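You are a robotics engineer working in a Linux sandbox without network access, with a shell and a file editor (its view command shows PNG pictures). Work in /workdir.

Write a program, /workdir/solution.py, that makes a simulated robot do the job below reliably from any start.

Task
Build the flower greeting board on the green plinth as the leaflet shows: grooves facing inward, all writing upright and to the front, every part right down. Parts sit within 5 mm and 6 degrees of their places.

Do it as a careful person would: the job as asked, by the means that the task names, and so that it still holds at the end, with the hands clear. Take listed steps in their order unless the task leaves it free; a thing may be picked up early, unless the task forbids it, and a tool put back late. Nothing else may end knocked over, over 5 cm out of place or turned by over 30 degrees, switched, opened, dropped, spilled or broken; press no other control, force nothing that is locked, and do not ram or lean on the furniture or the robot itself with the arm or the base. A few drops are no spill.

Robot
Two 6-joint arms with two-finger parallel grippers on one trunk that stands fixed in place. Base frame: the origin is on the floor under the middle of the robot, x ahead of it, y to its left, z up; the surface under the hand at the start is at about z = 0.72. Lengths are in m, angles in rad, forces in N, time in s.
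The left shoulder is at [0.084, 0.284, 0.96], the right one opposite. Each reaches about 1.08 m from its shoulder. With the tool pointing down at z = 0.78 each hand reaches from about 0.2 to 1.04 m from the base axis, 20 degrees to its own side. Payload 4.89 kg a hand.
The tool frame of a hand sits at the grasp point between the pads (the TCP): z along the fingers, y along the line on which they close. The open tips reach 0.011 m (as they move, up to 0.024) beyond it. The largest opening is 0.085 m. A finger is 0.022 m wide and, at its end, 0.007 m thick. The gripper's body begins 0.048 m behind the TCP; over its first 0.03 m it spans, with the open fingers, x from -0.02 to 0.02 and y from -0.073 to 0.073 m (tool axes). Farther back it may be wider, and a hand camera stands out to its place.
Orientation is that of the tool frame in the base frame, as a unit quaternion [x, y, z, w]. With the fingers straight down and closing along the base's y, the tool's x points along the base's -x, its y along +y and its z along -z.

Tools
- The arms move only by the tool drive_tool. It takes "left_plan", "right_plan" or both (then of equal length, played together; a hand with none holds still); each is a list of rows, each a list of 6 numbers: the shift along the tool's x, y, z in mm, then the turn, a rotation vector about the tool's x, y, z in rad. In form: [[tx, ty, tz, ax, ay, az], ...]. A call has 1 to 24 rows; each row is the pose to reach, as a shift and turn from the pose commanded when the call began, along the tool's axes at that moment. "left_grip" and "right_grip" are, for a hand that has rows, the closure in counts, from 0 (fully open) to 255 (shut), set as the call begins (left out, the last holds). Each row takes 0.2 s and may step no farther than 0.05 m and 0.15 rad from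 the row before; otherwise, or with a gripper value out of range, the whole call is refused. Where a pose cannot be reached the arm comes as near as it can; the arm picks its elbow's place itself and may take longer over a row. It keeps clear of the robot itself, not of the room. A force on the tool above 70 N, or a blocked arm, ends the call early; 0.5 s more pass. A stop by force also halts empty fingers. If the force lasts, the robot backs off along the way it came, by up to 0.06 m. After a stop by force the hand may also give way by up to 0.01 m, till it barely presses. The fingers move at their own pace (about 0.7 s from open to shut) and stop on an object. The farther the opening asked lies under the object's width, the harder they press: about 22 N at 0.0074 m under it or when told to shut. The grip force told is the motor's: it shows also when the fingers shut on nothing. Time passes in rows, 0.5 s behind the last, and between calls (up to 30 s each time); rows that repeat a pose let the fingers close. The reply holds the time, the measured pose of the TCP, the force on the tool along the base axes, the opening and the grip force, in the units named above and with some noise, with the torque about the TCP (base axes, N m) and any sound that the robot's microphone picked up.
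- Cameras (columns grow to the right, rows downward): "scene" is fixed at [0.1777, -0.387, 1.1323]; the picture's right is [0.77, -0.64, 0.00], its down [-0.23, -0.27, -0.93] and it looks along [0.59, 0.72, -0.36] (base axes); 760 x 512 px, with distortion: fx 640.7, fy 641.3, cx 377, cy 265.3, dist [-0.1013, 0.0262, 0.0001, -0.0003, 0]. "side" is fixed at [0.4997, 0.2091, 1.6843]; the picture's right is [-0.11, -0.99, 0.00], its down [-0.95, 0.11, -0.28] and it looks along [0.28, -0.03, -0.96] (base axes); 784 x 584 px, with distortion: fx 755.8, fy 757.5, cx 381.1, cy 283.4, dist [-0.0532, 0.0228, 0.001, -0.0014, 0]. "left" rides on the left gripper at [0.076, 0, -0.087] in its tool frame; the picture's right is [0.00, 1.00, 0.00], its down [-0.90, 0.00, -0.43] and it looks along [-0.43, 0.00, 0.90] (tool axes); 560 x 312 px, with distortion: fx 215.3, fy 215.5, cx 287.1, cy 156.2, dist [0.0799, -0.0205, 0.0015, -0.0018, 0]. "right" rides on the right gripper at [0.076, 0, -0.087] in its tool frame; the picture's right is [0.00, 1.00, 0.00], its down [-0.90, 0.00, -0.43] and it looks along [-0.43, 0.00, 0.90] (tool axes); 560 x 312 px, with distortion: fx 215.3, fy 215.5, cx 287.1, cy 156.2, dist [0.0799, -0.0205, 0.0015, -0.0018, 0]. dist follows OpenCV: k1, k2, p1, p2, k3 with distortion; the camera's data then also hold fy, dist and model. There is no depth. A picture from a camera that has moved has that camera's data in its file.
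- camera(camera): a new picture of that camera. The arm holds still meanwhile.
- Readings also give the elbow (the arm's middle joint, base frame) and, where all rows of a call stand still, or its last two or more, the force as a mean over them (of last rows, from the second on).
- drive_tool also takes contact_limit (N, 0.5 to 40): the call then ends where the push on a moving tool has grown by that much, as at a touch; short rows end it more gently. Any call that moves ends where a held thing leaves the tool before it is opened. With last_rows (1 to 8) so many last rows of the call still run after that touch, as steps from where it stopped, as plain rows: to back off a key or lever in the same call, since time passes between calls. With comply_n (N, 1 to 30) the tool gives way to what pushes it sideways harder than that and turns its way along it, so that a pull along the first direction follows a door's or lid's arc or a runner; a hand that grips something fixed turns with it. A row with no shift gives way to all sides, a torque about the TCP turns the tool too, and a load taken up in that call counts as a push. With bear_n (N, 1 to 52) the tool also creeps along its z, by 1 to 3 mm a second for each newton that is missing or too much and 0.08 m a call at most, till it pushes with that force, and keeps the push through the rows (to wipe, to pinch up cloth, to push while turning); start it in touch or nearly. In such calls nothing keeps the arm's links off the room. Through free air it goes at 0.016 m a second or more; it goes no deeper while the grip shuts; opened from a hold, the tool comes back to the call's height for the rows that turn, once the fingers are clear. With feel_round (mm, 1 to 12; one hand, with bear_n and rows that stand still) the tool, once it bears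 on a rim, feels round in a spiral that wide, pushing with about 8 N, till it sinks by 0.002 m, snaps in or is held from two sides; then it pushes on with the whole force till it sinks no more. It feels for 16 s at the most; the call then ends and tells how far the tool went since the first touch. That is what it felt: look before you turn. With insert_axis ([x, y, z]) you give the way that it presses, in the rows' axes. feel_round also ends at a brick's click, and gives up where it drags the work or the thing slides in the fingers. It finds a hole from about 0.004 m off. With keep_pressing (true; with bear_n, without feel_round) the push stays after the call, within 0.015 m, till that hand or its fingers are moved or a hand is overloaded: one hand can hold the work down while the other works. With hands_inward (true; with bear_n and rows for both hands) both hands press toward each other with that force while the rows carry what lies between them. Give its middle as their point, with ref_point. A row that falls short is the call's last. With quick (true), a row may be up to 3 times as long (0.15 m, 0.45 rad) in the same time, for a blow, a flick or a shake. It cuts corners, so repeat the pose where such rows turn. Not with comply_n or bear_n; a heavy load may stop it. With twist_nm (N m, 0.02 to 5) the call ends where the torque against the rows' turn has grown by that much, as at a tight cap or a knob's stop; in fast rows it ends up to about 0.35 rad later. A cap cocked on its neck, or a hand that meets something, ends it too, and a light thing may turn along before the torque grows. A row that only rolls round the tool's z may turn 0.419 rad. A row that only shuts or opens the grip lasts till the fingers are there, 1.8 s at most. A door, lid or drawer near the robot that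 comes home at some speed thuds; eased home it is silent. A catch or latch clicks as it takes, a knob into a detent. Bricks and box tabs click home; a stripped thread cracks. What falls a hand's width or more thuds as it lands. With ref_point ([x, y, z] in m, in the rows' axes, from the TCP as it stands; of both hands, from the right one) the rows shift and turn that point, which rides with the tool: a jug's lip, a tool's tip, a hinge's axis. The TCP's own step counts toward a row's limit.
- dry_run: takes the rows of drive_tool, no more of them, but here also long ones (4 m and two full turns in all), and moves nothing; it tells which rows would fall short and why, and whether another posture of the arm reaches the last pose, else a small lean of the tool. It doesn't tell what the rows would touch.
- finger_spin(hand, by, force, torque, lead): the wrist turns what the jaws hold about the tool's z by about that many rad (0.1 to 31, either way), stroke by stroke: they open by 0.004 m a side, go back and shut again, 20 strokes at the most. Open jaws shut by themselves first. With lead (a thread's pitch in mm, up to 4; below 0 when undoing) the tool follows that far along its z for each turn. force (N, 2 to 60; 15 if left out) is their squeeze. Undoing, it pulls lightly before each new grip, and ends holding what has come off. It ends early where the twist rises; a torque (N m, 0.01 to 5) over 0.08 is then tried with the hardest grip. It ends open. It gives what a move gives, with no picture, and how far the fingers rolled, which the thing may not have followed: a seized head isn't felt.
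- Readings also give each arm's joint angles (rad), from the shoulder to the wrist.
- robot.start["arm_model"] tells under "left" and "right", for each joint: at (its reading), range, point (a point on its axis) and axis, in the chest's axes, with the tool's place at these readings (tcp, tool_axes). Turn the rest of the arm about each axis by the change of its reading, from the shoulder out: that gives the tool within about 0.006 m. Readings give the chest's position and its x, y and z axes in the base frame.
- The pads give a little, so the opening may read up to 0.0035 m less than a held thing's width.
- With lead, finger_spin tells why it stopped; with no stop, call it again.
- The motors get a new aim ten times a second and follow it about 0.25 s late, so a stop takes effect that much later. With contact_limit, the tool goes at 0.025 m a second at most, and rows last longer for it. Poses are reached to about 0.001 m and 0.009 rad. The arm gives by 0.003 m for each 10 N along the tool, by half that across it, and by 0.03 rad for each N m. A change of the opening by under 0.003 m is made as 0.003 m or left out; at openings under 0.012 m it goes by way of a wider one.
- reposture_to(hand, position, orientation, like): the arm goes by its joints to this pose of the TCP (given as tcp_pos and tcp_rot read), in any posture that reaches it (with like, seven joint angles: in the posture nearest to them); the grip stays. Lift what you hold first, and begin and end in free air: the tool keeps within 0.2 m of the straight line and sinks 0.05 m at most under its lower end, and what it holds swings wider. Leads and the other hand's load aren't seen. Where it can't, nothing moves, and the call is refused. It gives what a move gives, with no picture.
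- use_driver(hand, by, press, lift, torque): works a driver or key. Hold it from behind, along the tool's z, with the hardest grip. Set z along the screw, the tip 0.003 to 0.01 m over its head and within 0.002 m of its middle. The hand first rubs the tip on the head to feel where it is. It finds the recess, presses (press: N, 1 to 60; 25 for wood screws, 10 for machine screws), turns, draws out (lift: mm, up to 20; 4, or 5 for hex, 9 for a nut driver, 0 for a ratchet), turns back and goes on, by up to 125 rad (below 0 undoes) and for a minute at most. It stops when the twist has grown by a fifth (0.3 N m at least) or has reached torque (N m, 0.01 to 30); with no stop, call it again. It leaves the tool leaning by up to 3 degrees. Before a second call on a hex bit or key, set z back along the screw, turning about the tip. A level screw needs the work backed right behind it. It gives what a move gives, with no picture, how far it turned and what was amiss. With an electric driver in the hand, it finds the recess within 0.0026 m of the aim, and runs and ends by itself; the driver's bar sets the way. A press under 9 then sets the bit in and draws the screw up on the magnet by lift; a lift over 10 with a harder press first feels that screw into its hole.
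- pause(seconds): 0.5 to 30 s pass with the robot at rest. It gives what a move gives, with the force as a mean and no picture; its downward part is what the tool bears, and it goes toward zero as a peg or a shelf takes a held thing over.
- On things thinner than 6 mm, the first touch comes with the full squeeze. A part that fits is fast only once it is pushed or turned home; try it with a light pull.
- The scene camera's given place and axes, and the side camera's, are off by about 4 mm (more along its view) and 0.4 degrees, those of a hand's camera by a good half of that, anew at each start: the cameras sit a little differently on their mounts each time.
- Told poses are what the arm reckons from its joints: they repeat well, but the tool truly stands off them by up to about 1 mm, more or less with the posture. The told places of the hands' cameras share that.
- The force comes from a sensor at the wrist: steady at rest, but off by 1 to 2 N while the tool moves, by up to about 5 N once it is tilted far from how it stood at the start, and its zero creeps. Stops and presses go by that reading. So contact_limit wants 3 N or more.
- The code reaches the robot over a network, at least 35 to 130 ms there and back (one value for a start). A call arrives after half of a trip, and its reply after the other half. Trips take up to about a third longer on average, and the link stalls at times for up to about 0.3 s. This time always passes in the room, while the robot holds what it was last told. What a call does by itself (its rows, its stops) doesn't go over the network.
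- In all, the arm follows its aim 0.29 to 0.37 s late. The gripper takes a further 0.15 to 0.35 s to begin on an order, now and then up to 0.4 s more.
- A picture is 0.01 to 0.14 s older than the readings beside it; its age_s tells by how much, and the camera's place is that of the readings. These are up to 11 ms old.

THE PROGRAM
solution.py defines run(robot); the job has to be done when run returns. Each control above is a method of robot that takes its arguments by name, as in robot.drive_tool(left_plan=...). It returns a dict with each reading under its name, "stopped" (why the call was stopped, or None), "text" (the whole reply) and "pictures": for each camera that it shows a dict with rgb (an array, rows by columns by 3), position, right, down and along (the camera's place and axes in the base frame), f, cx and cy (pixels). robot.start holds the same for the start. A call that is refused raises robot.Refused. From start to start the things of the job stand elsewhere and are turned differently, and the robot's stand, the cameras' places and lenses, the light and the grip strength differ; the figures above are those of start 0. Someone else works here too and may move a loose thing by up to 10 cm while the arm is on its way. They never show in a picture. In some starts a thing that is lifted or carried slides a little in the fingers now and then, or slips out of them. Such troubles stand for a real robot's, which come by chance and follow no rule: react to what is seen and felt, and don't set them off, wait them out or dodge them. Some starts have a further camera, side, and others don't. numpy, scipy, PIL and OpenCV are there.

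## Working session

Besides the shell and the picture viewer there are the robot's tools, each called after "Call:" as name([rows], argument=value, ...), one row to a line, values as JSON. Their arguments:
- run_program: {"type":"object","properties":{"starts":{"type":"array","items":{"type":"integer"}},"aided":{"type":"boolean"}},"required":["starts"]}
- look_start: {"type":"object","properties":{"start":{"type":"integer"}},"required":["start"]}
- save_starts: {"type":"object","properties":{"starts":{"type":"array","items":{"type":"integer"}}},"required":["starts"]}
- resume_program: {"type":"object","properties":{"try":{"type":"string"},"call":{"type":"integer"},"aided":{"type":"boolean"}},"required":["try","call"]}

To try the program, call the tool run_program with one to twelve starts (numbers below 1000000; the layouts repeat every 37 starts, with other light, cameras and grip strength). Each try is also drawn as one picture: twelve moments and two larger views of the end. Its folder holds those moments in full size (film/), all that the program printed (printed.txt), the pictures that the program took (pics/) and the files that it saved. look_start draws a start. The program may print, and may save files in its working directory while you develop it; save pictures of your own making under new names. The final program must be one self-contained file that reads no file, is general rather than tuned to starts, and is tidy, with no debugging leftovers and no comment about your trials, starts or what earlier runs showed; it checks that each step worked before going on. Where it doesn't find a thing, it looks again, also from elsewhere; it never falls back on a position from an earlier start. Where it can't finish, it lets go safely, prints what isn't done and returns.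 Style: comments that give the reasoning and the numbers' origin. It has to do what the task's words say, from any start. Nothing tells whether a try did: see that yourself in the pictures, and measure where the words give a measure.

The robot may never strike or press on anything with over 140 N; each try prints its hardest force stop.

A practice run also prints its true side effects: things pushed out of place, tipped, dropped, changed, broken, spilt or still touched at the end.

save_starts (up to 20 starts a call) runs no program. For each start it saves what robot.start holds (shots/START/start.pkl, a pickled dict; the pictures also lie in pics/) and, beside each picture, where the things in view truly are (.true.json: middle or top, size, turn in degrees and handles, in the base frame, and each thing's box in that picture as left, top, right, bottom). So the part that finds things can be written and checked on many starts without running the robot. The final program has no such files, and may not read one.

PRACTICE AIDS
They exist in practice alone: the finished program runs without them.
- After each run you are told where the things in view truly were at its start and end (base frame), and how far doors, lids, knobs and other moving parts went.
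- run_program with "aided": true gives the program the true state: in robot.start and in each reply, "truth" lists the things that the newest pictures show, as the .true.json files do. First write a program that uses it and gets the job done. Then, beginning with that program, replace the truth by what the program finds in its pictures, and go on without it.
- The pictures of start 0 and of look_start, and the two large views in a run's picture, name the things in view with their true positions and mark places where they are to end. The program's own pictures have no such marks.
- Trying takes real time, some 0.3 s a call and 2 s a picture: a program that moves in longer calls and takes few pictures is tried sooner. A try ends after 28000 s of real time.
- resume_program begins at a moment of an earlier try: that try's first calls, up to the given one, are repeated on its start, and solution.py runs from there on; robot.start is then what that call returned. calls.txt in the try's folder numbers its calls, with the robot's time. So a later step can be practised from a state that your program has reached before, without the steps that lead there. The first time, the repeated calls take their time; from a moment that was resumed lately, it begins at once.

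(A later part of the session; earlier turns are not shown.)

```bash
cd /workdir; cat dev/src/70_arm.py dev/src/80_grasp.py
```

```text
# ---------------------------------------------------------------------------------------- the arms

MARGIN = 0.015  # kept from everything on free ways: the model is good to about 5 mm, and rows cut corners


def pointing_down(heading, pitch=0.0):
    """Tool axes with the camera looking toward the heading; a pitch leans the fingers that way too."""
    return turn(Z, heading) @ np.diag([-1.0, 1, -1]) @ turn(Y, -pitch)


def line(first, second, shift=0.012, swing=0.05):
    """Poses at most so far apart on the straight way, both ends included."""
    length, angle = apart(first, second)
    return between(first, second, np.linspace(0, 1, 2 + int(max(length / shift, angle / swing))))


def lines(poses, *steps):
    return np.concatenate([line(a, b, *steps) for a, b in zip(poses, poses[1:])])


def carrying_toll(room, shape, frames):
    """What a metre costs with a part at these frames. It should travel over the bench and low, in case it
    falls, but above the 62 mm of the loose parts, which someone may have moved."""
    places = apply(inverse(room.bench), frames[:, :3] @ np.r_[shape.middle, 1])
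    lowest = (shape.corners @ frames[:, 2, :3].T).min(0) + frames[:, 2, 3] - BENCH_Z
    return 1 + 8 * np.maximum(lowest - 0.08, 0) + 3 * ramp(lowest, 0.075, 0.05) + 6 * ramp(places[:, :2].min(1), 0.08, 0)


class Arm:
    """One arm: its readings, its shape, and the ways that it can take."""

    def __init__(self, name, start):
        self.name, self.linkage = name, Linkage(start["arm_model"][name], start["chest position"])
        self.column = Boxes([pose(self.linkage.base - 0.04 * Z)], [(0.075, 0.075, 0.125)])
        self.held = self.hold = None  # the thing in the fingers, and its pose in the tool frame
        self.random = np.random.default_rng(3)
        self.read(start)

    def read(self, reply):
        self.tool = pose(reply[self.name + "_tcp_pos"], Rotation.from_quat(reply[self.name + "_tcp_rot"]).as_matrix())
        self.gap = float(np.clip(reply[self.name + "_finger_gap"], 0, FULL_GAP))
        if self.held:
            self.held.frame = self.tool @ self.hold

    @property
    def shape(self):
        """The hand and what it holds, in the tool frame."""
        return hand_boxes(self.gap) + (self.held.shape.boxes.at(self.hold) if self.held else Boxes())

    def links(self, tool):
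        """A box round each link, from the shoulder out."""
        balls, boxes = iter(self.linkage.solve(tool[None])[2][0]), Boxes()
        for _, _, count, radius in Linkage.LINKS:
            first, *_, last = itertools.islice(balls, count)
            along = unit(last - first)
            across = unit(np.cross(along, (0.01, 0.02, 1)))
            boxes += Boxes([pose((first + last) / 2, np.c_[across, np.cross(along, across), along])],
                           [(radius, radius, np.linalg.norm(last - first) / 2 + 0.7 * radius)])
        return boxes

    def sweep(self, tools):
        """The room that the whole arm takes at these poses."""
        shape = self.shape  # the controller wants some 0.02 m more round the links than they measure
        return sum((self.links(tool).grown(0.02) + shape.at(tool) for tool in tools), self.column.grown(0.02))

    def clearance(self, tools, shape, obstacles, links_need=0.0):
        """For each pose: whether it is in reach, and how far the arm stays off the obstacles and itself."""
        good, _, balls = self.linkage.solve(tools)
        gaps = shape.gaps(tools, obstacles + self.column)
        for part in (slice(2, 17), slice(17, None)):  # the long links, then the wrist; the shoulder stays put
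            nearby = obstacles.near(balls[:, part], 0.1)
            gaps = np.minimum(gaps, (nearby.distance(balls[:, part]) - Linkage.RADII[part]).min(1) - links_need)
        own = (balls[:, :17] - tools[:, None, :3, 3]) @ tools[:, :3, :3]
        return good, np.minimum(gaps, (shape.distance(own) - Linkage.RADII[:17]).min(1) - 0.01)

    def free(self, tools, shape, obstacles, margin=MARGIN):
        result = self.linkage.solve(tools)[0]
        if result.any():
            result[result] = self.clearance(tools[result], shape, obstacles)[1] > margin
        return result

    def stations(self, start, goal, count):
        """Poses that a way may lead through: above and behind both ends, and at random round about."""
        random = self.random
        poses = [shifted(end, Z * up - back * end[:3, 2]) for end in (start, goal)
                 for up, back in ((0.03, 0), (0.06, 0), (0.1, 0), (0.15, 0), (0.22, 0), (0, 0.06), (0.05, 0.12))]
        for middle in between(start, goal, random.random(count)):
            if random.random() < 0.6:
                middle[:3, :3] = pointing_down(random.uniform(-np.pi, np.pi), random.normal(0, 0.25))
            inward = random.uniform(0, 0.4) * (self.linkage.base - middle[:3, 3]) * (1, 1, 0)
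            poses.append(shifted(middle, inward * random.integers(2) + random.normal(0, 0.06, 3) + 0.08 * Z))
        return np.array(poses)

    def route(self, start, goal, shape, obstacles, toll=None):
        """The cheapest free chain of straight moves, or None. Moves are checked only once they are wanted."""
        ends = np.array([start, goal])
        reachable, own_gaps = self.clearance(ends, shape, obstacles)

        def passable(first, second):
            poses = line(first, second)
            good, gaps = self.clearance(poses, shape, obstacles)
            # Close to an end that is itself tight, it is enough not to come closer.
            off = np.linalg.norm(poses[:, None, :3, 3] - ends[:, :3, 3], axis=-1)
            needed = np.where(off < 0.12, np.minimum(own_gaps - 0.001, MARGIN), MARGIN).min(1)
            return np.all((good | (off[:, 0] < 0.06) & ~reachable[0]) & (gaps > needed))

        for count in (60, 300) if reachable[1] and own_gaps[1] > 0 else ():
            nodes = self.stations(start, goal, count)
            nodes = np.r_[ends, nodes[self.free(nodes, shape, obstacles)]]
            quaternions = Rotation.from_matrix(nodes[:, :3, :3]).as_quat()
            angles = 2 * np.arccos(np.minimum(abs(quaternions @ quaternions.T), 1))
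            lengths = np.linalg.norm(nodes[:, None, :3, 3] - nodes[:, :3, 3], axis=-1)
            rates = toll(nodes) if toll else np.ones(len(nodes))
            rolls = self.linkage.solve(nodes)[1]
            costs = (lengths + 0.12 * angles) * (rates[:, None] + rates) / 2 + 0.03
            costs[(angles > 2.6) | (abs(rolls[:, None] - rolls) > 3.6)] = np.inf  # past the last joint's stop
            passed = set()
            for _ in range(count * 2):
                before = dijkstra(costs, indices=1, return_predecessors=True)[1]
                if before[0] < 0:
                    break
                chain = [0]
                while chain[-1] != 1:
                    chain.append(before[chain[-1]])
                for move in set(zip(chain, chain[1:])) - passed:
                    if not passable(*nodes[list(move)]):
                        costs[move] = costs[move[::-1]] = np.inf
                        break
                    passed.add(move)
                else:
                    return list(nodes[chain])
        return None


class Rig:
    """Both arms and the cameras, moved with the room in mind."""

    def __init__(self, robot):
        self.robot, self.arms = robot, [Arm(name, robot.start) for name in HANDS]
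        self.cameras = {name: Camera(name) for name in robot.start["pictures"]}
        self.first_views = [self.view(name, picture) for name, picture in robot.start["pictures"].items()]
        self.room, self.random = Room(bench_corner(self.first_views)), np.random.default_rng(4)

    def other(self, arm):
        return self.arms[arm is self.arms[0]]

    def view(self, name, picture):
        cover = Boxes()
        for arm in self.arms:
            links = arm.links(arm.tool)
            if arm.name == name:  # its camera lies within the boxes of the wrist and of the camera itself
                cover += finger_boxes(arm.gap).at(arm.tool) + Boxes(links.frames[:3], links.halves[:3])
            else:
                cover += hand_boxes(arm.gap).at(arm.tool) + links
        return View(self.cameras[name], picture, cover.grown(0.002) + TRUNK)

    def look(self, name):
        return self.view(name, self.robot.camera(camera=name)["pictures"][name])

    def fixed_views(self):
        return [self.look(name) for name in self.cameras if name not in HANDS]

    def call(self, arm, rows, **options):
        """One call of drive_tool; returns why it was stopped, if it was."""
        try:
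            reply = self.robot.drive_tool(**{arm.name + "_plan": [[float(v) for v in row] for row in rows]}, **options)
        except self.robot.Refused as refusal:
            raise Trouble(f"the {arm.name} arm refused a move: {refusal}")
        gaps, stopped = [each.gap for each in self.arms], reply["stopped"] or ""
        for each in self.arms:
            each.read(reply)
        for each, gap in zip(self.arms, gaps):
            if each.held and (each.gap < gap - min(0.006, 0.6 * gap) or each is arm and "left the tool" in stopped):
                part, each.held = each.held, None
                self.room.things.remove(part)
                raise Trouble(f"the {part.shape.name} slipped out of the {each.name} hand")
        return stopped

    def grip(self, arm, gap):
        """Sets the opening (85 mm at 0 counts, shut at 255) and waits for the fingers."""
        self.call(arm, np.zeros((6, 6)), **{arm.name + "_grip": round(255 * (1 - np.clip(gap / FULL_GAP, 0, 1)))})

    def drive(self, arm, poses, shift=0.04, touch=None):
        """Moves through the poses in straight lines. With `touch` (N) it goes slowly and may end at a
        touch, which is then told by returning True."""
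        steps, origin = [], arm.tool
        for first, second in zip([origin, *poses], poses):
            steps += [*line(first, second, shift, 0.13)[1:], second]  # the repeat keeps a corner sharp
        steps.append(steps[-1])  # pictures are up to 0.14 s old, so the hand must have come to rest
        for chunk in np.array_split(steps, 1 + len(steps) // 24):
            rows = [difference(origin, step) * (1000, 1000, 1000, 1, 1, 1) for step in chunk]
            stopped = self.call(arm, rows, **({"contact_limit": touch} if touch else {}))
            if touch and "as much as was asked" in stopped:
                return True
            origin = chunk[-1]
            if stopped or apart(arm.tool, origin)[0] > 0.01:
                raise Trouble(f"the {arm.name} arm did not get through: {stopped or 'it fell short'}")
        return False

    def way(self, arm, start, goal, shape, obstacles, part=None, hold=None):
        def toll(tools):
            return carrying_toll(self.room, part.shape, tools @ hold)
        return arm.route(start, goal, shape, obstacles, toll if part else None)

    def go(self, arm, goal, afterwards=(), other_stays=False, avoid=Boxes()):
        """Takes a free way to the goal, the other arm clearing that and the poses to come afterwards.
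        Returns whether there was such a way."""
        other, obstacles = self.other(arm), self.room.obstacles(arm.held) + avoid
        for heed_other in (True,) if other_stays else (False, True):
            around = other.sweep([other.tool]) if heed_other else other.column.grown(0.06)
            way = self.way(arm, arm.tool, goal, arm.shape, obstacles + around, arm.held, arm.hold)
            if way and (other_stays or self.make_way(other, arm.sweep(lines([*way, *afterwards], 0.05, 0.25)))):
                self.drive(arm, way[1:])
                return True
        return False

    def make_way(self, arm, needed):
        """Gets the arm out of the needed room, to the nearest of its resting poses that is."""
        if arm.free(arm.tool[None], arm.shape, needed)[0]:
            return True
        rests = np.array([pose(arm.linkage.base + turn(Z, heading) @ (radius, 0, height), pointing_down(heading))
                          for heading in np.arange(-1.8, 1.9, 0.2) for radius in (0.3, 0.42, 0.54)
                          for height in (0.08, 0.18)])
        rests = rests[arm.free(rests, arm.shape, self.room.obstacles(arm.held) + needed, 0.028)]
        nearest = sorted(rests, key=lambda rest: np.dot(apart(arm.tool, rest), (1, 0.1)))
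        return any(self.go(arm, rest, other_stays=True) for rest in nearest[:4])

    def look_at(self, points, distance, arms, earlier=(), facing=(), ignoring=(), avoid=Boxes(), above=0.0):
        """A picture of the points from about that distance, from another side than the earlier views and, if
        possible, from one of the `facing` directions; None if no arm gets to such a place. The hand ends
        at least `above` the bench. An arm that holds a part stays where it is."""
        target, tools, eyes, costs, choices = points.mean(0), [], [], [], []
        bearings = np.array([np.arctan2(*(target - view.frame[:3, 3])[1::-1]) for view in earlier])
        for heading, height, farther in itertools.product(np.arange(16) * np.pi / 8, (0.2, 0.45, 0.7, 0.95, 1.2, 1.45),
                                                          (1, 1.3, 1.7)):
            # Aimed 0.2 rad above the picture's middle, where the fingers hide nothing.
            axes = pointing_down(heading, QUARTER - height - CAMERA_PITCH + 0.2)
            sight = turn(Z, heading) @ (-np.cos(height), 0, np.sin(height))
            eyes.append(target + farther * distance * sight)
            tools.append(pose(eyes[-1] - axes @ CAMERA_PLACE, axes))
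            # From the opposite side, an upright edge shows the same as before; from across, most that is new.
            sameness = np.cos(bearings - heading) ** 2 * np.where(np.cos(bearings - heading) > 0, 1.5, 0.8)
            costs.append(2 * np.log(farther) + abs(height - 0.8) + sameness.sum()
                         + 3 * min((1 - sight @ way for way in facing), default=0) + 0.1 * self.random.random())
        tools = np.array(tools)
        for arm in arms:
            other = self.other(arm)
            around = other.sweep([other.tool]) if other.held else Boxes()
            obstacles = self.room.obstacles() + self.room.top.grown((0, 0, above)) + avoid + around
            blockers = self.room.furnishings(*ignoring)
            if other.held:
                blockers += other.links(other.tool) + hand_boxes(other.gap).at(other.tool)
            for i in np.flatnonzero(arm.free(tools, arm.shape, obstacles, 0.02)):
                hidden = blockers.near(np.r_[points, [eyes[i]]], 0).hide(eyes[i], points).mean()
                choices.append((costs[i] + 3 * hidden + np.dot(apart(arm.tool, tools[i]), (0.6, 0.12)), i, arm))
        for _, i, arm in sorted(choices, key=lambda choice: choice[0])[:5]:
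            if self.go(arm, tools[i], other_stays=bool(self.other(arm).held)):
                return self.look(arm.name)
        return None

    def looks_at(self, count, points, distance, arms, earlier=(), **wishes):
        """Up to so many pictures, each from another side."""
        views = []
        for _ in range(count):
            views += filter(None, [self.look_at(points, distance, arms, [*earlier, *views], **wishes)])
        return views


# ---------------------------------------------------------------------------------------- grasping

BACK_OFF = 0.05  # the hand comes to a part, and leaves it, along a straight line this long
# How far the finger tips reach past a grip's point, with a cost: shallow grips are for lying parts.
DEPTHS = ((0.014, 0), (0.007, 0.5), (0.001, 1.5))


def opening_for(width):
    """10 mm of play on each side: enough for the measuring error and the sway of a part in its block."""
    return min(width + 0.02, FULL_GAP)


def drawn_back(tools, by=BACK_OFF):
    return tools @ pose(-by * Z)


@functools.cache
def grasps_of(shape):
    """The ways to hold a shape: tool poses in its frame, the widths between the pads, and costs."""
    tools, widths, costs = [], [], []
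    for (point, axis, width, cost), (depth, shallow), flip, angle in itertools.product(
            shape.grips, DEPTHS, (1, -1), np.arange(24) * np.pi / 12):
        along = turn(axis, angle) @ np.roll(axis, 1)
        place = np.array(point) / 1000 + (depth - tip_reach(width / 1000)) * along
        tools.append(pose(place, np.c_[np.cross(flip * axis, along), flip * axis, along]))
        widths.append(width / 1000)
        costs.append(cost + shallow)
    tools, widths, costs = np.array(tools), np.array(widths), np.array(costs)
    fits = np.zeros(len(tools), bool)
    for width in set(widths):  # the part must stay clear of the palm and the camera
        fits[widths == width] = hand_boxes(width + 0.008).gaps(tools[widths == width], shape.boxes) > 0.003
    return tools[fits], widths[fits], costs[fits]


def awkwardness(arm, tools, widths, lift, obstacles):
    """What it costs to take or set down a part at each tool pose; infinite where the hand, open and shut,
    drawn back and lifted, is not free and in reach. A leaning hand and a tight place cost more."""
    costs, widths = np.full(tools.shape[:-2], np.inf), np.broadcast_to(widths, tools.shape[:-2])
    for width in np.unique(widths):
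        left = (widths == width) & (tools[..., 2, 2] < 0.05)
        tight, opening = np.zeros(left.shape), opening_for(width)
        for gap, back, up in ((width, 0, 0), (opening, 0, 0), (opening, BACK_OFF, 0), (width, 0, lift),
                              (opening, BACK_OFF / 2, 0), (width, 0, lift / 3), (width, 0, 2 * lift / 3)):
            if left.any():
                poses = pose(up * Z) @ drawn_back(tools[left], back)
                good, gaps = arm.clearance(poses, hand_boxes(gap), obstacles, links_need=0.01)
                tight[left] += 0.25 * ramp(gaps, 0.015, 0)
                left[left] = good & (gaps > 0)
        costs[left] = tight[left] + np.arccos(-tools[left][:, 2, 2].clip(-1, 1)) ** 2
    return costs


def lift_for(part, room):
    """How far a part has to rise till it is clear of what it stands in."""
    lifts = np.arange(0.025, 0.2, 0.005)
    gaps = part.shape.boxes.gaps(np.array([shifted(part.frame, up * Z) for up in lifts]), room.furnishings(part))
    return lifts[np.argmax(gaps > MARGIN)] if np.any(gaps > MARGIN) else 0.05


def grasps_beside(giving, shape, wishes, random):
    """The most wished grasps that keep clear of the giver's hand (boxes in the part's frame), as
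    (tool poses in that frame, widths, costs)."""
    tools, widths, _ = grasps_of(shape)
    tools, widths = (shape.symmetry[:, None] @ tools).reshape(-1, 4, 4), np.tile(widths, len(shape.symmetry))
    costs = np.tile(wishes, len(shape.symmetry))
    order, kept = np.argsort(costs + 0.3 * random.random(len(costs)))[:1200], np.zeros(0, int)
    for batch in np.array_split(order, 8):
        for width, back, opened in itertools.product(set(widths[batch]), (0, BACK_OFF / 2, BACK_OFF), (0, 1)):
            among = batch[(widths[batch] == width) & np.isfinite(costs[batch])]
            gaps = hand_boxes(opening_for(width) if opened else width).gaps(drawn_back(tools[among], back), giving)
            costs[among] += np.where(gaps > 0.002, 0.5 * ramp(gaps, 0.015, 0), np.inf)
        kept = np.r_[kept, batch[np.isfinite(costs[batch])]]
        if len(kept) >= 40:
            break
    return tools[kept], widths[kept], costs[kept]


def meetings(rig, giver, hold, gap, part, wishes):
    """Where a part that the giver holds like this can be passed on, the best first, as (its frame, the
    taker's grasp, the width). `wishes` tells what each grasp would cost the taker."""
    taker, random, count = rig.other(giver), rig.random, 6000
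    giving = (hand_boxes(gap) + hand_boxes(opening_for(gap))).at(inverse(hold))
    tools, widths, costs = grasps_beside(giving, part.shape, wishes, random)
    if not len(tools):
        return
    # The part is held about upright, so that the taker's camera can see its faces.
    chosen, frames = np.arange(count) % len(tools), np.tile(np.eye(4), (count, 1, 1))
    leans = np.c_[random.normal(0, 0.35, (count, 2)), np.zeros(count)]
    frames[:, :3, :3] = (Rotation.from_rotvec(np.outer(random.uniform(-np.pi, np.pi, count), Z))
                         * Rotation.from_rotvec(leans)).as_matrix()
    frames[:, :3, 3] = random.uniform((0.3, -0.5, BENCH_Z + 0.06), (0.85, 0.5, BENCH_Z + 0.33), (count, 3))
    costs = costs[chosen] + np.sum(leans ** 2, axis=1) + carrying_toll(rig.room, part.shape, frames)
    if giver.held and part.sides_known:  # staying where it is saves a move
        frames[:len(tools)], costs[:len(tools)] = part.frame, costs[:len(tools)] - 5
    gives, takes = frames @ inverse(hold), frames @ tools[chosen]
    good = np.all([arm.linkage.solve(drawn_back(poses, back))[0] for arm, poses in ((giver, gives), (taker, takes))
                   for back in (0, BACK_OFF)], axis=0)
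    obstacles = rig.room.obstacles(part)
    good[good] = giver.free(gives[good], hand_boxes(gap) + part.shape.boxes.at(hold), obstacles, 0.02)
    for i in sorted(np.flatnonzero(good), key=costs.__getitem__)[:150]:
        width, around = widths[chosen[i]], obstacles + giver.links(gives[i]).grown(0.02) + giver.column
        if (taker.free(np.array([takes[i], drawn_back(takes[i])]), hand_boxes(opening_for(width)), around).all()
                and giver.free(drawn_back(gives[i:i + 1]), hand_boxes(FULL_GAP), obstacles)[0]):
            yield frames[i], tools[chosen[i]], width
```

```bash
cd /workdir; cat dev/src/85_find.py dev/x_debug.py dev/spy.py dev/build.py
```

```text
# ------------------------------------------------------------------------------ keeping track of things

FOUND = 0.45  # share of its outline that a true find shows at the least; false ones stay under 0.35
SWAY = (0.002, 0.002, 0.003, 0.03, 0.03, 0.03)  # for fit(): how far a part may be off once it was measured


def viewing_distance(shape):
    """Near enough for about 1 mm a pixel, far enough to hold the whole thing."""
    return 0.14 + 0.4 * shape.length


class Finder:
    """Finds and measures the things on the bench."""

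    def __init__(self, rig):
        self.rig = rig

    @property
    def room(self):
        return self.rig.room

    def overview(self, above=0.0):
        """Three pictures each of four stretches of the bench, which reach as far as the arms do."""
        views = []
        for along in (0.16, 0.36, 0.56, 0.76):
            corners = [(along + dx, 0.17 + dy, 0.02) for dx in (-0.1, 0.1) for dy in (-0.12, 0.12)]
            views += self.rig.looks_at(3, apply(self.room.bench, corners), 0.4, self.rig.arms, above=above)
        return views

    def survey(self, things):
        """Maps the bench from on high: its edges, the leaflets, these things, and whatever else stands there."""
        views = []
        for freedom in (0, 0, 1):  # each round adds pictures from other places
            views += self.overview()
            self.rig.room = Room(bench_corner(self.rig.first_views + views))
            leaflets = [Thing(LEAFLET, np.eye(4)) for _ in range(2)]  # this kit's, and the next one's
            for thing in leaflets + things:
                found = Search(thing, views[-18:], self.room, freedom).candidates(self.room.scatter())
                if found and found[0].match() > FOUND - 0.05:
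                    thing.frame = found[0].frame
                    self.room.things.append(thing)
                    self.room.stands[thing] = self.room.stand_of(thing)
            if all(thing in self.room.things for thing in leaflets[:1] + things):
                break
        self.room.note_clutter(views)
        self.room.surveyed = 0.95

    def guesses(self, thing, height):
        """Where the thing may be: where it was, then round about there, then anywhere on the bench.
        Till it is found, the hands keep above the height that it may have."""
        around = thing.middle * (1, 1, 0) + [(dx, dy, BENCH_Z + 0.02) for dx in (-0.1, 0.1) for dy in (-0.1, 0.1)]
        if thing in self.room.things:
            yield thing.frame
        for widely in (False, True):
            arms = [arm for arm in self.rig.arms if not arm.held]
            views = self.overview(height) if widely else self.rig.looks_at(3, around, 0.33, arms, above=height)
            found = [each for freedom in (1, 2) if views
                     for each in Search(thing, views, self.room, freedom).candidates(self.room.scatter())[:2]]
            found.sort(key=lambda each: -each.match())
            for i, each in enumerate(found):
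                if each.match() > 0.25 and all(np.linalg.norm(each.middle - other.middle) > 0.03 for other in found[:i]):
                    yield each.frame

    def recognise(self, thing, views):
        """Measures the thing in close views, trusting the belief only for where to search. Returns whether
        it is there. Of two poses that fit about as well, the one with less freedom is taken."""
        near = thing.middle + self.rig.random.uniform(-1, 1, (40000, 3)) * (0.03 + 0.6 * thing.shape.length)
        found = []
        for freedom, charge in enumerate((0, 0.03, 0.08)[:1 if thing.shape is PLINTH else 3]):
            search = Search(thing, views, self.room, freedom)
            own = [search.fitted(thing.frame)] if freedom == 2 or freedom == 0 and thing.upright else []
            found += [(each.match() - charge, each) for each in own + search.candidates(near[near[:, 2] > BENCH_Z], 2)]
        best = max(found, key=lambda pair: pair[0])[1]
        thing.frame, thing.shown = best.frame, best.shown
        return thing.match() > FOUND and all(found > FOUND / 2 * due - 5 for found, due in thing.shown.values())

    def look_closely(self, thing, count, earlier=(), facing=()):
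        return self.rig.looks_at(count, thing.points, viewing_distance(thing.shape),
                                 [arm for arm in self.rig.arms if not arm.held], earlier, facing=facing, ignoring=[thing])

    def tell_sides(self, thing, views, belief):
        """Turns the thing's frame to its true likeness. While several are in doubt, the faces that would
        bear their marks are looked at; the pictures are added to the views."""
        blockers = self.room.furnishings(thing)
        for looks_left in (2, 1, 0):
            scores, frames = side_scores(thing, views, blockers), thing.frame @ thing.shape.likeness
            thing.frame, in_doubt = frames[scores.argmax()], frames[scores > scores.max() - 0.15]
            thing.sides_known = len(in_doubt) == 1
            normals = [normal for normal in in_doubt[:, :3, :3] @ thing.shape.marks[0, 3:6] if normal[2] > -0.5]
            if thing.sides_known or not normals or not looks_left:
                return
            views += self.look_closely(thing, 1, facing=normals)
            fit([belief()], views, blockers)

    def read_print(self, thing, views):
        """For a printed part at first sight: the kit holds it upright, most likely facing out."""
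        blockers = self.room.furnishings(thing)
        turns = sorted(thing.frame @ thing.shape.likeness,
                       key=lambda frame: -3 * frame[2, 2] - frame[:3, 1] @ self.room.bench[:3, 1])
        for thing.frame in turns[:2]:
            views += self.look_closely(thing, 1, facing=[-thing.frame[:3, 1]])
            fit([resting(thing)], views, blockers)
            if learn_print(thing, views, blockers):
                return
        thing.frame, thing.sides_known = turns[0], True

    def find(self, thing, height=None):
        """Measures the thing from close by, searching for it if it has moved. Returns the pictures."""
        in_block = thing in self.room.stands and thing in self.room.things and self.room.stands[thing].highest > 0
        for thing.frame in self.guesses(thing, height or thing.shape.size[2] + 0.02):
            if thing not in self.room.things:
                self.room.things.append(thing)
            views = self.look_closely(thing, 3)
            if views and self.recognise(thing, views):
                if len(thing.shape.marks):
                    self.tell_sides(thing, views, lambda: (thing, thing.frame, SWAY))
                elif len(thing.shape.likeness) > 1:
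                    self.read_print(thing, views)
                block = self.room.stand_of(thing)
                if in_block and block.highest and self.room.stands[thing].distance(thing.frame[:3, 3]) < 0:
                    self.room.stands[thing] = block
                self.room.clear_away(thing)
                return views
            self.room.things.remove(thing)
        raise Trouble(f"the {thing.shape.name} is nowhere to be seen")
import traceback
_run=run; DBG=[]; SPY=[None]
def D(*a):
    DBG.append('%4d %5.0fs '%(len(CALLS)+len(LOG),SPY[0].last.get('time_s',0))+' '.join(str(x) for x in a))
def _r(x,k=1000,n=1): return '['+' '.join('%.*f'%(n,v*k) for v in np.ravel(x))+']'
def terr(thing):
    key={'plinth':'plinth','red panel':'red lett','blue panel':'blue lett','post':'post','crown':'crown','posy':'posy','name card':'card'}.get(thing.shape.name)
    for l in LOG[::-1][:4]:
        T=[t for t in l.get('truth',[]) if key and key in t['name']]
        if T:
            t=min(T,key=lambda t:np.linalg.norm(thing.middle-t['centre'])); R=thing.frame[:3,:3]
            yaw=(np.degrees(np.arctan2(R[1,0],R[0,0]))-t['yaw']+180)%360-180
            return 'err%s yaw %.1f tilt %.1f/%s'%(_r(thing.middle-t['centre']),yaw,np.degrees(np.arccos(np.clip(R[2,2],-1,1))),t.get('tilt',''))
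    return 'at'+_r(thing.middle,1000,0)+' tilt %.1f'%np.degrees(np.arccos(np.clip(thing.frame[2,2],-1,1)))
def per(t): return ' '.join('%s%d/%d'%(v.camera.name[:2],a,b) for v,(a,b) in t.shown.items() if b>0)
def wrapm(cls,name,after,before=None):
    f=getattr(cls,name)
    def g(s,*a,**k):
        c=before(s,*a) if before else None
        try: r=f(s,*a,**k)
        except Trouble as t: D(' !',name,t); raise
        after(s,r,c,*a,**k); return r
    setattr(cls,name,g)
def _tag(t): SPY[0].tag=t
wrapm(Finder,'survey',lambda s,r,c,things:D('survey',[(t.shape.name[:4],_r(t.middle,1000,0)) for t in s.room.things],len(s.room.clutter.frames)),lambda s,*a:_tag('bench'))
wrapm(Finder,'recognise',lambda s,r,c,t,v:D(' recognise',t.shape.name,r,'%.2f'%t.match(),per(t),terr(t)))
wrapm(Finder,'find',lambda s,r,c,t,**k:D(' found',t.shape.name,t.sides_known,len(r),terr(t)),lambda s,t,*a:_tag('find '+t.shape.name))
wrapm(Job,'calibrate',lambda s,r,c:D('calibrated',[(n,_r(c.error)) for n,c in s.rig.cameras.items()],per(s.plinth),terr(s.plinth)))
wrapm(Job,'attempt',lambda s,r,c,st:D('DONE',st.name,terr(st.part),'cpu %.0f'%time.process_time()),lambda s,st:D('STEP',st.name))
wrapm(Job,'close_on',lambda s,r,c,arm,part,g,w:D(' closed',arm.name,'gap %.1f'%(arm.gap*1e3),'tcp',_r(g[:3,3],1000,0),'z',_r(g[:3,2],1,2),'look',per(part)[-9:],terr(part)),lambda s,*a:_tag('held'))
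wrapm(Job,'gauge',lambda s,r,c,arm,v,f:D(' gauge','%.2f'%arm.held.match(),per(arm.held),'slid',_r(difference(c,arm.hold)),terr(arm.held),'| plinth %.2f'%s.plinth.match()),lambda s,arm,*a:arm.hold)
wrapm(Job,'hand_over',lambda s,r,c,g,st:D(' handed',g.name,'->',r.name))
wrapm(Job,'set_down',lambda s,r,c,g:D(' set down'))
wrapm(Job,'pick',lambda s,r,c,*a:None)
def _sits(s,r,c,st,v):
    p=PROBE[0]; D(' sits',r,'%.2f'%p.match(),per(p),_r(difference(s.plinth.frame@st.seat,PROBE[1])),SC[0])
PROBE=[None,None]; SC=[None]
def _fwb(s,r,c,b,st,v): PROBE[:]=b[0],b[0].frame
wrapm(Job,'fit_with_board',_fwb); wrapm(Job,'sits',_sits,lambda s,*a:SC.__setitem__(0,None))
_ts=tell_sides
def tell_sides(t,v,b):
    r=_ts(t,v,b); SC[0]=_r(r,1,2); D('  sides',t.shape.name,SC[0]); return r
def _drv(s,r,c,arm,poses,*a,**k):
    if k.get('touch'): D('  felt',k['touch'],r,'short',_r(arm.tool[:3,3]-poses[-1][:3,3]),'F',SPY[0].last[arm.name+'_force'])
wrapm(Rig,'drive',_drv)
def run(robot):
    DBG.clear(); SPY[0]=spy=Spy(robot,side=True)
    try: _run(spy)
    except Exception: print(traceback.format_exc()[-900:]); D(traceback.format_exc())
    open('debug.txt','w').write('\n'.join(DBG)+'\n'); spy.save()
import pickle,time
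LOG=[]; CALLS=[]
class Spy:
    def __init__(s,r,side=False):
        s.r=r; s.start=dict(r.start); s.Refused=r.Refused; s.last=r.start; LOG.clear(); CALLS.clear()
        if not side and 'pictures' in s.start: s.start['pictures']={k:v for k,v in s.start['pictures'].items() if k!='side'}
    def drive_tool(s,**k):
        s.last=s.r.drive_tool(**k); CALLS.append((k,{a:b for a,b in s.last.items() if a not in('pictures','truth')})); return s.last
    def camera(s,**k):
        r=dict(s.r.camera(**k)); r['tag']=getattr(s,'tag',''); r['read']={k:v for k,v in s.last.items() if k not in('truth','pictures','arm_model')}; r['call']=len(CALLS)+len(LOG)+1; LOG.append(r); return r
    def save(s):
        pickle.dump(LOG,open('log.pkl','wb')); pickle.dump(CALLS,open('calls.pkl','wb'))
import glob,sys
src=''.join(open(f).read() for f in sorted(glob.glob('/workdir/dev/src/*.py')))
open('/workdir/dev/sol.py','w').write(src)
if len(sys.argv)>1:
    extra=''.join('\n\n'+open(f).read() for f in sys.argv[1:] if f!='final')
    open('/workdir/solution.py','w').write(src+extra)
```

```bash
cd /workdir; cat dev/src/90_job.py
```

```text
# ----------------------------------------------------------------------------------------- the job

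class Step:
    """A part, its seat in the plinth's frame (mm), and how far it slides down to get there (mm)."""

    def __init__(self, name, shape, place, depth, axes=UPRIGHT):
        self.name, self.part = name, Thing(shape, np.eye(4))
        self.seat, self.depth = pose(np.array(place) / 1000, axes), depth / 1000
        self.between_posts = shape in (RED_PANEL, BLUE_PANEL, CROWN)


def leaflet_steps():
    post_foot, post_top = PLINTH_TOP - SOCKET_DEPTH, PLINTH_TOP - SOCKET_DEPTH + POST_LENGTH
    red_foot, blue_foot = PLINTH_TOP, PLINTH_TOP + PANEL_HEIGHT
    return [Step("left post", POST, (-SOCKET_X, SOCKET_Y, post_foot), SOCKET_DEPTH),
            Step("right post", POST, (SOCKET_X, SOCKET_Y, post_foot), SOCKET_DEPTH, turn(Z, np.pi)),
            Step("red panel", RED_PANEL, (0, SOCKET_Y, red_foot), post_top - red_foot),
            Step("blue panel", BLUE_PANEL, (0, SOCKET_Y, blue_foot), post_top - blue_foot),
            Step("crown", CROWN, (0, SOCKET_Y, post_top - CROWN_DEPTH), CROWN_DEPTH),
            Step("left posy", POSY, (-HOLE_X, HOLE_Y, PLINTH_TOP - HOLE_DEPTH), HOLE_DEPTH),
            Step("right posy", POSY, (HOLE_X, HOLE_Y, PLINTH_TOP - HOLE_DEPTH), HOLE_DEPTH),
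            Step("name card", CARD, (0, SLOT_Y, PLINTH_TOP - SLOT_DEPTH), SLOT_DEPTH)]


HOVER = 0.018    # a held part is measured this far above the mouth that it goes into
DOUBT = 0.002    # how well the things next to the fingers are known
HAND_OVER = 6.0  # the cost of passing a part on: more than any direct way


def held_belief(arm):
    """A held part can slide along the pads and swing between them; across them it has little room."""
    pads = arm.tool @ pose((tip_reach(arm.gap) - 0.012) * Z)
    wobble = 0.08 if arm.held.shape is POSY else 0.025
    return arm.held, pads, (0.004, 0.001, 0.004, wobble, 0.1, wobble)


class Job:
    def __init__(self, robot):
        self.rig = Rig(robot)
        self.finder, self.plinth, self.steps = Finder(self.rig), Thing(PLINTH, np.eye(4)), leaflet_steps()
        self.done = []

    @property
    def room(self):
        return self.rig.room

    # ---- the plinth

    @contextlib.contextmanager
    def board_follows(self):
        """The parts that are built in go along with what is learnt about the plinth's place."""
        before = inverse(self.plinth.frame)
        try:
            yield
        finally:
            for step in self.done:
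                step.part.frame = self.plinth.frame @ before @ step.part.frame

    def find_plinth(self):
        with self.board_follows():
            self.finder.find(self.plinth, height=0.245 if self.done else 0.07)
        if not self.plinth.sides_known:
            raise Trouble("the plinth's front cannot be told")

    def calibrate(self):
        """Finds out how the cameras sit: seen from all sides, the plinth must come out in one place."""
        self.find_plinth()
        views = [view for arm in self.rig.arms for view in self.rig.looks_at(
            4, self.plinth.points, viewing_distance(PLINTH), [arm], ignoring=[self.plinth])]
        blockers = self.room.furnishings(self.plinth)
        fit([resting(self.plinth)], views, blockers)
        if any(found < FOUND * due - 10 for found, due in self.plinth.shown.values()):
            raise Trouble("the plinth has moved")
        fit([resting(self.plinth)], views + self.rig.fixed_views(), blockers, calibrate=True)

    def fit_with_board(self, belief, step, views):
        """Fits a part together with what it goes into, which cancels the cameras' errors between them."""
        posts = [each.part for each in self.steps[:2]] if step.between_posts else []
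        beliefs = [belief, resting(self.plinth)] + [(post, post.frame, SWAY) for post in posts]
        fit(beliefs, views, self.room.furnishings(step.part, self.plinth, *posts))

    def seats(self, step):
        return self.plinth.frame @ step.seat @ step.part.shape.symmetry

    def entry(self, step, seat):
        """The seat, moved so that the part meets its mouth: posts have play, so their tops are taken as seen."""
        if not step.between_posts:
            return seat
        left, right = (apply(each.part.frame, POST_LENGTH / 1000 * Z * (1 if each.part.frame[2, 2] > 0 else 0))
                       for each in self.steps[:2])
        along = unit((right - left) * (1, 1, 0))
        along *= np.sign(along @ seat[:3, 0])
        return pose((*(left + right)[:2] / 2, seat[2, 3]), np.c_[along, np.cross(Z, along), Z])

    def sits(self, step, views):
        """Whether the views show the part right down in its seat and the right way round.
        The limits are a little tighter than the task's 5 mm and 6 degrees."""
        shape = step.part.shape
        probe = Thing(shape, self.plinth.frame @ step.seat)
        self.fit_with_board((probe, probe.frame, SWAY), step, views)
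        seat = self.plinth.frame @ step.seat
        foot = shape.corners[shape.corners[:, 2] < 0.001]
        off = apply(probe.frame, foot) - apply(seat, foot)
        lean = np.arccos(min(probe.frame[2, 2], 1))
        scores = side_scores(probe, views, self.room.furnishings(step.part)) if len(shape.marks) else [0]
        good = (probe.match() > FOUND and np.linalg.norm(off[:, :2], axis=1).max() < 0.0045
                and off[:, 2].mean() < 0.0025 and lean < 0.1 and max(scores) - scores[0] < 0.3)
        if good:
            step.part.frame = probe.frame
        return good

    # ---- taking a part

    def placing_costs(self, arm, step):
        """What each grasp would cost this arm at the seat."""
        tools, widths, _ = grasps_of(step.part.shape)
        return awkwardness(arm, self.seats(step)[:, None] @ tools, widths, step.depth + HOVER,
                           self.room.obstacles(step.part, doubt=DOUBT))

    def wishes(self, arm, step):
        """What each grasp is worth to an arm that takes the part over; one that can't place it passes it back."""
        return np.minimum(self.placing_costs(arm, step).min(0), HAND_OVER) + grasps_of(step.part.shape)[2]

    def pick_choices(self, step, lift):
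        """Grasps, the cheapest first, with which the part can be lifted and then placed or passed on."""
        rig, part = self.rig, step.part
        tools, widths, own_costs = grasps_of(part.shape)
        grasps, choices = part.shape.symmetry[:, None] @ tools, []
        placing = {arm: self.placing_costs(arm, step) for arm in rig.arms}
        for arm in rig.arms:
            costs = awkwardness(arm, part.frame @ grasps, widths, lift, self.room.obstacles(part, doubt=DOUBT))
            passing = HAND_OVER * (1 if np.isfinite(placing[rig.other(arm)]).any() else 2) + rig.random.random(len(tools))
            onward = np.minimum(placing[arm].min(0), passing) if part.sides_known else passing
            costs += own_costs + onward + 0.1 * rig.random.random(costs.shape)
            choices += [(costs[s, i], arm, s, i, onward[i] < passing[i]) for s, i in np.argwhere(np.isfinite(costs))]
        for _, arm, s, i, direct in sorted(choices, key=lambda choice: choice[0])[:25]:
            grasp, width, hold = grasps[s, i], widths[i], inverse(grasps[s, i])
            if direct:
                goal = shifted(self.seats(step)[placing[arm][:, i].argmin()] @ tools[i], (step.depth + HOVER) * Z)
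            else:
                taker_costs = np.minimum(placing[rig.other(arm)].min(0), HAND_OVER) + own_costs
                goal = next((frame @ grasp for frame, _, _ in meetings(rig, arm, hold, width, part, taker_costs)), None)
            carried = hand_boxes(width) + part.shape.boxes.at(hold)
            if goal is not None and rig.way(arm, shifted(part.frame @ grasp, lift * Z), goal, carried,
                                            self.room.obstacles(part), part, hold):
                yield arm, grasp, width

    def reach_for(self, arm, part, grasp, width, afterwards=()):
        """Brings the open hand to a short way before the grasp; returns whether there was a way."""
        rig, opening = self.rig, opening_for(width)
        if arm.gap > opening + 0.003:
            rig.grip(arm, opening)
        if not rig.go(arm, drawn_back(part.frame @ grasp), afterwards, other_stays=bool(rig.other(arm).held)):
            return False
        if arm.gap < opening - 0.003:
            rig.grip(arm, opening)
        return True

    def close_on(self, arm, part, grasp, width):
        """Moves in by feel, shuts, and checks by the opening that the part is between the pads."""
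        rig, tool = self.rig, part.frame @ grasp
        try:
            if rig.drive(arm, [drawn_back(tool), tool], 0.005, touch=6) and apart(arm.tool, tool)[0] > 0.004:
                raise Trouble(f"the fingers met something on their way to the {part.shape.name}")
            if tool[2, 2] < -0.98 and part.boxes.highest - tool[2, 3] + tip_reach(width) < 0.007:
                # A thin part: the tips feel for what it lies on, and allow for growing longer as they shut.
                rig.drive(arm, [drawn_back(tool, -0.012)], 0.001, touch=4)
                rig.drive(arm, [drawn_back(arm.tool, tip_reach(width) - tip_reach(arm.gap))], 0.002)
            rig.grip(arm, width - 0.01)  # 7.4 mm under the width gives the full squeeze
            if abs(arm.gap - width) > min(0.006, 0.7 * width):
                rig.grip(arm, opening_for(width))
                raise Trouble(f"the fingers missed the {part.shape.name}")
        except Trouble:
            rig.drive(arm, [drawn_back(arm.tool)], 0.01)
            raise
        arm.held, arm.hold = part, inverse(grasp)

    def pick(self, step, views):
        """Takes the part and lifts it clear; returns the arm."""
        rig, part, lift = self.rig, step.part, lift_for(step.part, self.room)
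        for arm, grasp, width in self.pick_choices(step, lift):
            tool = part.frame @ grasp
            if self.reach_for(arm, part, grasp, width, [tool, shifted(tool, lift * Z)]):
                last = rig.look(arm.name)
                fit([(part, part.frame, SWAY)], [*views, last], self.room.furnishings(part), reach=4)
                found, due = part.shown[last]
                if found < 0.3 * due - 3:
                    raise Trouble(f"the {part.shape.name} has moved")
                self.close_on(arm, part, grasp, width)
                rig.drive(arm, [shifted(arm.tool, lift * Z)], 0.008)
                return arm
        raise Trouble(f"no hand can take the {part.shape.name} where it is")

    def let_go(self, arm):
        width, arm.held = arm.gap, None
        self.rig.grip(arm, opening_for(width))
        self.rig.drive(arm, [drawn_back(arm.tool)], 0.01)

    # ---- a part in the hand

    def gauge(self, arm, views, fitter):
        """Measures how the part lies in the fingers. If it has slid too far for its edges to be found,
        the pose along the pads that covers most of its colours is the start instead."""
        part, (_, pads, spread) = arm.held, held_belief(arm)
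        expected = part.frame
        steps = self.rig.random.normal(0, 1, (1500, 6)) * np.multiply(spread, (2, 0, 2, 1, 3, 1))
        slid = np.array([nudged(pads, step) for step in steps]) @ inverse(pads) @ expected
        results = []
        for part.frame, charge in ((expected, 0), (slid[Search(part, views, self.room, 2).score(slid).argmax()], 0.05)):
            fitter(held_belief(arm))
            results.append((part.match() - charge, part.frame, part.shown))
        _, part.frame, part.shown = max(results, key=lambda result: result[0])
        fitter(held_belief(arm))
        if part.match() < FOUND - 0.1:
            part.frame = expected
            raise Trouble(f"the {part.shape.name} cannot be made out in the fingers")
        arm.hold = inverse(arm.tool) @ part.frame

    def inspect(self, arm):
        """Has the other hand look at the held part."""
        part = arm.held
        views = [self.rig.look(arm.name)] + self.finder.look_closely(part, 2)
        self.gauge(arm, views, lambda belief: fit([belief], views, self.room.furnishings(part)))
        if not part.sides_known:
            self.finder.tell_sides(part, views, lambda: held_belief(arm))
            arm.hold = inverse(arm.tool) @ part.frame

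    def hand_over(self, giver, step):
        """Passes the part to the other hand, unless a look at it shows that the giver can place it after all.
        Returns the arm that holds it."""
        rig, part, taker = self.rig, step.part, self.rig.other(giver)
        wishes, inspected = self.wishes(taker, step), None
        for _ in range(4):
            for frame, grasp, width in itertools.islice(meetings(rig, giver, giver.hold, giver.gap, part, wishes), 6):
                if frame is not None and inspected is not None and apart(frame, inspected)[0] < 1e-4 and part.sides_known:
                    if self.reach_for(taker, part, grasp, width):
                        self.close_on(taker, part, grasp, width)
                        self.let_go(giver)
                        return taker
                elif rig.go(giver, frame @ inverse(giver.hold)):
                    known = part.sides_known
                    self.inspect(giver)
                    inspected = part.frame
                    if part.sides_known and not known and self.hover_choices(giver, step):
                        return giver
                    break
        raise Trouble(f"the {part.shape.name} cannot be passed to the other hand")

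    def hover_choices(self, arm, step):
        """Which of the seats the arm can reach as it holds the part, the best first. The last 4 mm are left
        out, since a part drops that far by itself."""
        tools = pose(0.004 * Z) @ self.seats(step) @ inverse(arm.hold)
        costs = awkwardness(arm, tools, arm.gap, step.depth + HOVER - 0.004, self.room.obstacles(step.part))
        return [i for i in np.argsort(costs) if np.isfinite(costs[i])]

    def line_up(self, arm, step, index, watchers):
        """Corrects the hovering part till the pictures show it over its mouth. Returns the tool pose at
        the seat, or None if the arm cannot get there."""
        rig = self.rig
        for _ in range(4):
            views = [rig.look(name) for name in watchers]
            before = self.plinth.frame
            self.gauge(arm, views, lambda belief: self.fit_with_board(belief, step, views))
            if self.plinth.match() < FOUND:
                self.plinth.frame = before
                raise PlinthMoved("the plinth is not where it was")
            if index not in self.hover_choices(arm, step):
                return None
            tool = self.entry(step, self.seats(step)[index]) @ inverse(arm.hold)
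            hover = shifted(tool, (step.depth + HOVER) * Z)
            distance, angle = apart(arm.tool, hover)
            rig.drive(arm, [hover], 0.01)
            if distance < 0.003 and angle < 0.03:
                break
        return tool

    def set_in(self, arm, step):
        """Carries the part to its seat and lowers it. Returns the names of the cameras that watched,
        or None if the arm cannot do it with this hold."""
        rig, part, other = self.rig, step.part, self.rig.other(arm)
        for index in self.hover_choices(arm, step)[:4]:
            tool = self.seats(step)[index] @ inverse(arm.hold)
            if rig.go(arm, shifted(tool, (step.depth + HOVER) * Z), [tool, drawn_back(tool)]):
                break
        else:
            return None
        # The part can slide along the pads, which shows best to a camera that looks across them.
        foot = apply(part.frame, part.shape.corners[part.shape.corners[:, 2] < 0.001]) if part.upright else part.points
        across, watchers = arm.tool[:3, 1], [arm.name, *(name for name in rig.cameras if name not in HANDS)]
        points = np.r_[foot, foot - HOVER * Z, part.points[::3]]
        if rig.look_at(points, viewing_distance(part.shape), [other], facing=[across, -across], ignoring=[part],
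                       avoid=arm.sweep(lines([arm.tool, tool, drawn_back(tool)], 0.04, 0.2))):
            watchers.append(other.name)
        for force in (5, 7, 10, 14):  # a light touch first: what is out of line gets pushed about in the fingers
            tool = self.line_up(arm, step, index, watchers)
            if tool is None:
                return None
            if not rig.drive(arm, [shifted(tool, (step.depth - 0.006) * Z)], 0.002, touch=force):
                rig.drive(arm, [shifted(tool, -0.002 * Z)], 0.004, touch=2 * force)  # 2 mm too low presses with 7 N
            if arm.tool[2, 3] < tool[2, 3] + 0.005:
                self.let_go(arm)
                return watchers
            rig.drive(arm, [shifted(tool, (step.depth + HOVER) * Z)], 0.005)
        raise Trouble(f"the {step.name} does not go in")

    def set_down(self, arm):
        """Puts the held part on a free spot of the bench, by feel."""
        rig, part, bench = self.rig, arm.held, self.room.bench
        spots = apply(bench, rig.random.uniform((0.1, 0.08, 0), (0.8, 0.3, 0), (1500, 3)))
        tools = []
        for spot in sorted(spots, key=lambda spot: np.linalg.norm(spot - part.middle)):
            frame = pose(spot, turn(Z, rig.random.uniform(-np.pi, np.pi)) @ rig.random.choice(part.shape.rests))
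            frame[:3, 3] -= frame[:3, :3] @ part.shape.middle * (1, 1, 0) + Z * (part.shape.corners @ frame[2, :3]).min()
            tools.append(shifted(frame, 0.02 * Z) @ inverse(arm.hold))
        tools = np.array([tool for tool in tools if tool[2, 2] < -0.3]).reshape(-1, 4, 4)
        for tool in tools[arm.free(tools, arm.shape, self.room.obstacles(part), 0.018)][:8]:
            if rig.go(arm, tool, [drawn_back(tool)]):
                rig.drive(arm, [shifted(tool, -0.03 * Z)], 0.002, touch=4)
                return self.let_go(arm)
        raise Trouble(f"there is no room to put the {part.shape.name} down")

    # ---- the steps

    def attempt(self, step):
        """One go at a step, from wherever its part is now."""
        part = step.part
        arm = next((arm for arm in self.rig.arms if arm.held is part), None)
        if not arm:
            views = self.finder.find(part)
            if np.linalg.norm(part.middle - apply(self.plinth.frame @ step.seat, part.shape.middle)) < 0.015:
                if self.sits(step, views):
                    return
            arm = self.pick(step, views)
        for _ in range(3):
            watchers = part.sides_known and self.set_in(arm, step)
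            if watchers:
                if not self.sits(step, [self.rig.look(name) for name in watchers]):
                    raise Trouble(f"the {step.name} does not seem to sit right")
                return
            arm = self.hand_over(arm, step)
        raise Trouble(f"no hold suits the {step.name}")

    def rise(self):
        """Lifts each hand out of whatever it was close to, as far as it is free to."""
        for arm in self.rig.arms:
            obstacles = self.room.obstacles(arm.held) + self.rig.other(arm).sweep([self.rig.other(arm).tool])
            poses = line(arm.tool, shifted(arm.tool, 0.06 * Z))
            good, gaps = arm.clearance(poses, arm.shape, obstacles)
            count = np.cumprod(good & (gaps > min(gaps[0] - 0.001, MARGIN))).sum()
            if count > 1:
                self.rig.drive(arm, [poses[count - 1]], 0.01)

    def persist(self, action, *arguments, tries=8):
        """Repeats an action till it gets through, clearing up after each trouble."""
        trouble = None
        for count in range(tries):
            try:
                if trouble:
                    self.rise()
                if isinstance(trouble, PlinthMoved):
                    self.find_plinth()
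                for arm in self.rig.arms:
                    if arm.held and count % 3 == 0:  # a fresh grasp may do better
                        self.set_down(arm)
                return action(*arguments)
            except Trouble as new:
                trouble = new
                print(f"{trouble}; trying again")
        raise trouble

    def build(self):
        # Things of one colour mask each other, so the larger ones are looked for first.
        parts = sorted((step.part for step in self.steps), key=lambda part: -part.shape.length)
        self.persist(self.finder.survey, [self.plinth, *parts], tries=3)
        self.persist(self.calibrate)
        for step in self.steps:
            self.persist(self.attempt, step)
            self.done.append(step)

    def withdraw(self):
        """Leaves nothing in the hands, and the hands well clear of the board."""
        for arm in self.rig.arms:
            if arm.held:
                self.set_down(arm)
        board = Boxes.spanning([(-200, -130, 0), (200, 130, 330)]).at(self.plinth.frame)
        for arm in self.rig.arms:
            self.rig.make_way(arm, board + self.rig.other(arm).sweep([self.rig.other(arm).tool]))


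def run(robot):
    job = None
    try:
        job = Job(robot)
        job.build()
    except Trouble as trouble:
        print(f"Stopped: {trouble}.")
    if job:
        with contextlib.suppress(Trouble):
            job.withdraw()
    missing = [step.name for step in job.steps if step not in job.done] if job else ["anything"]
    print(f"Not done: {', '.join(missing)}." if missing else "The board is built.")
```

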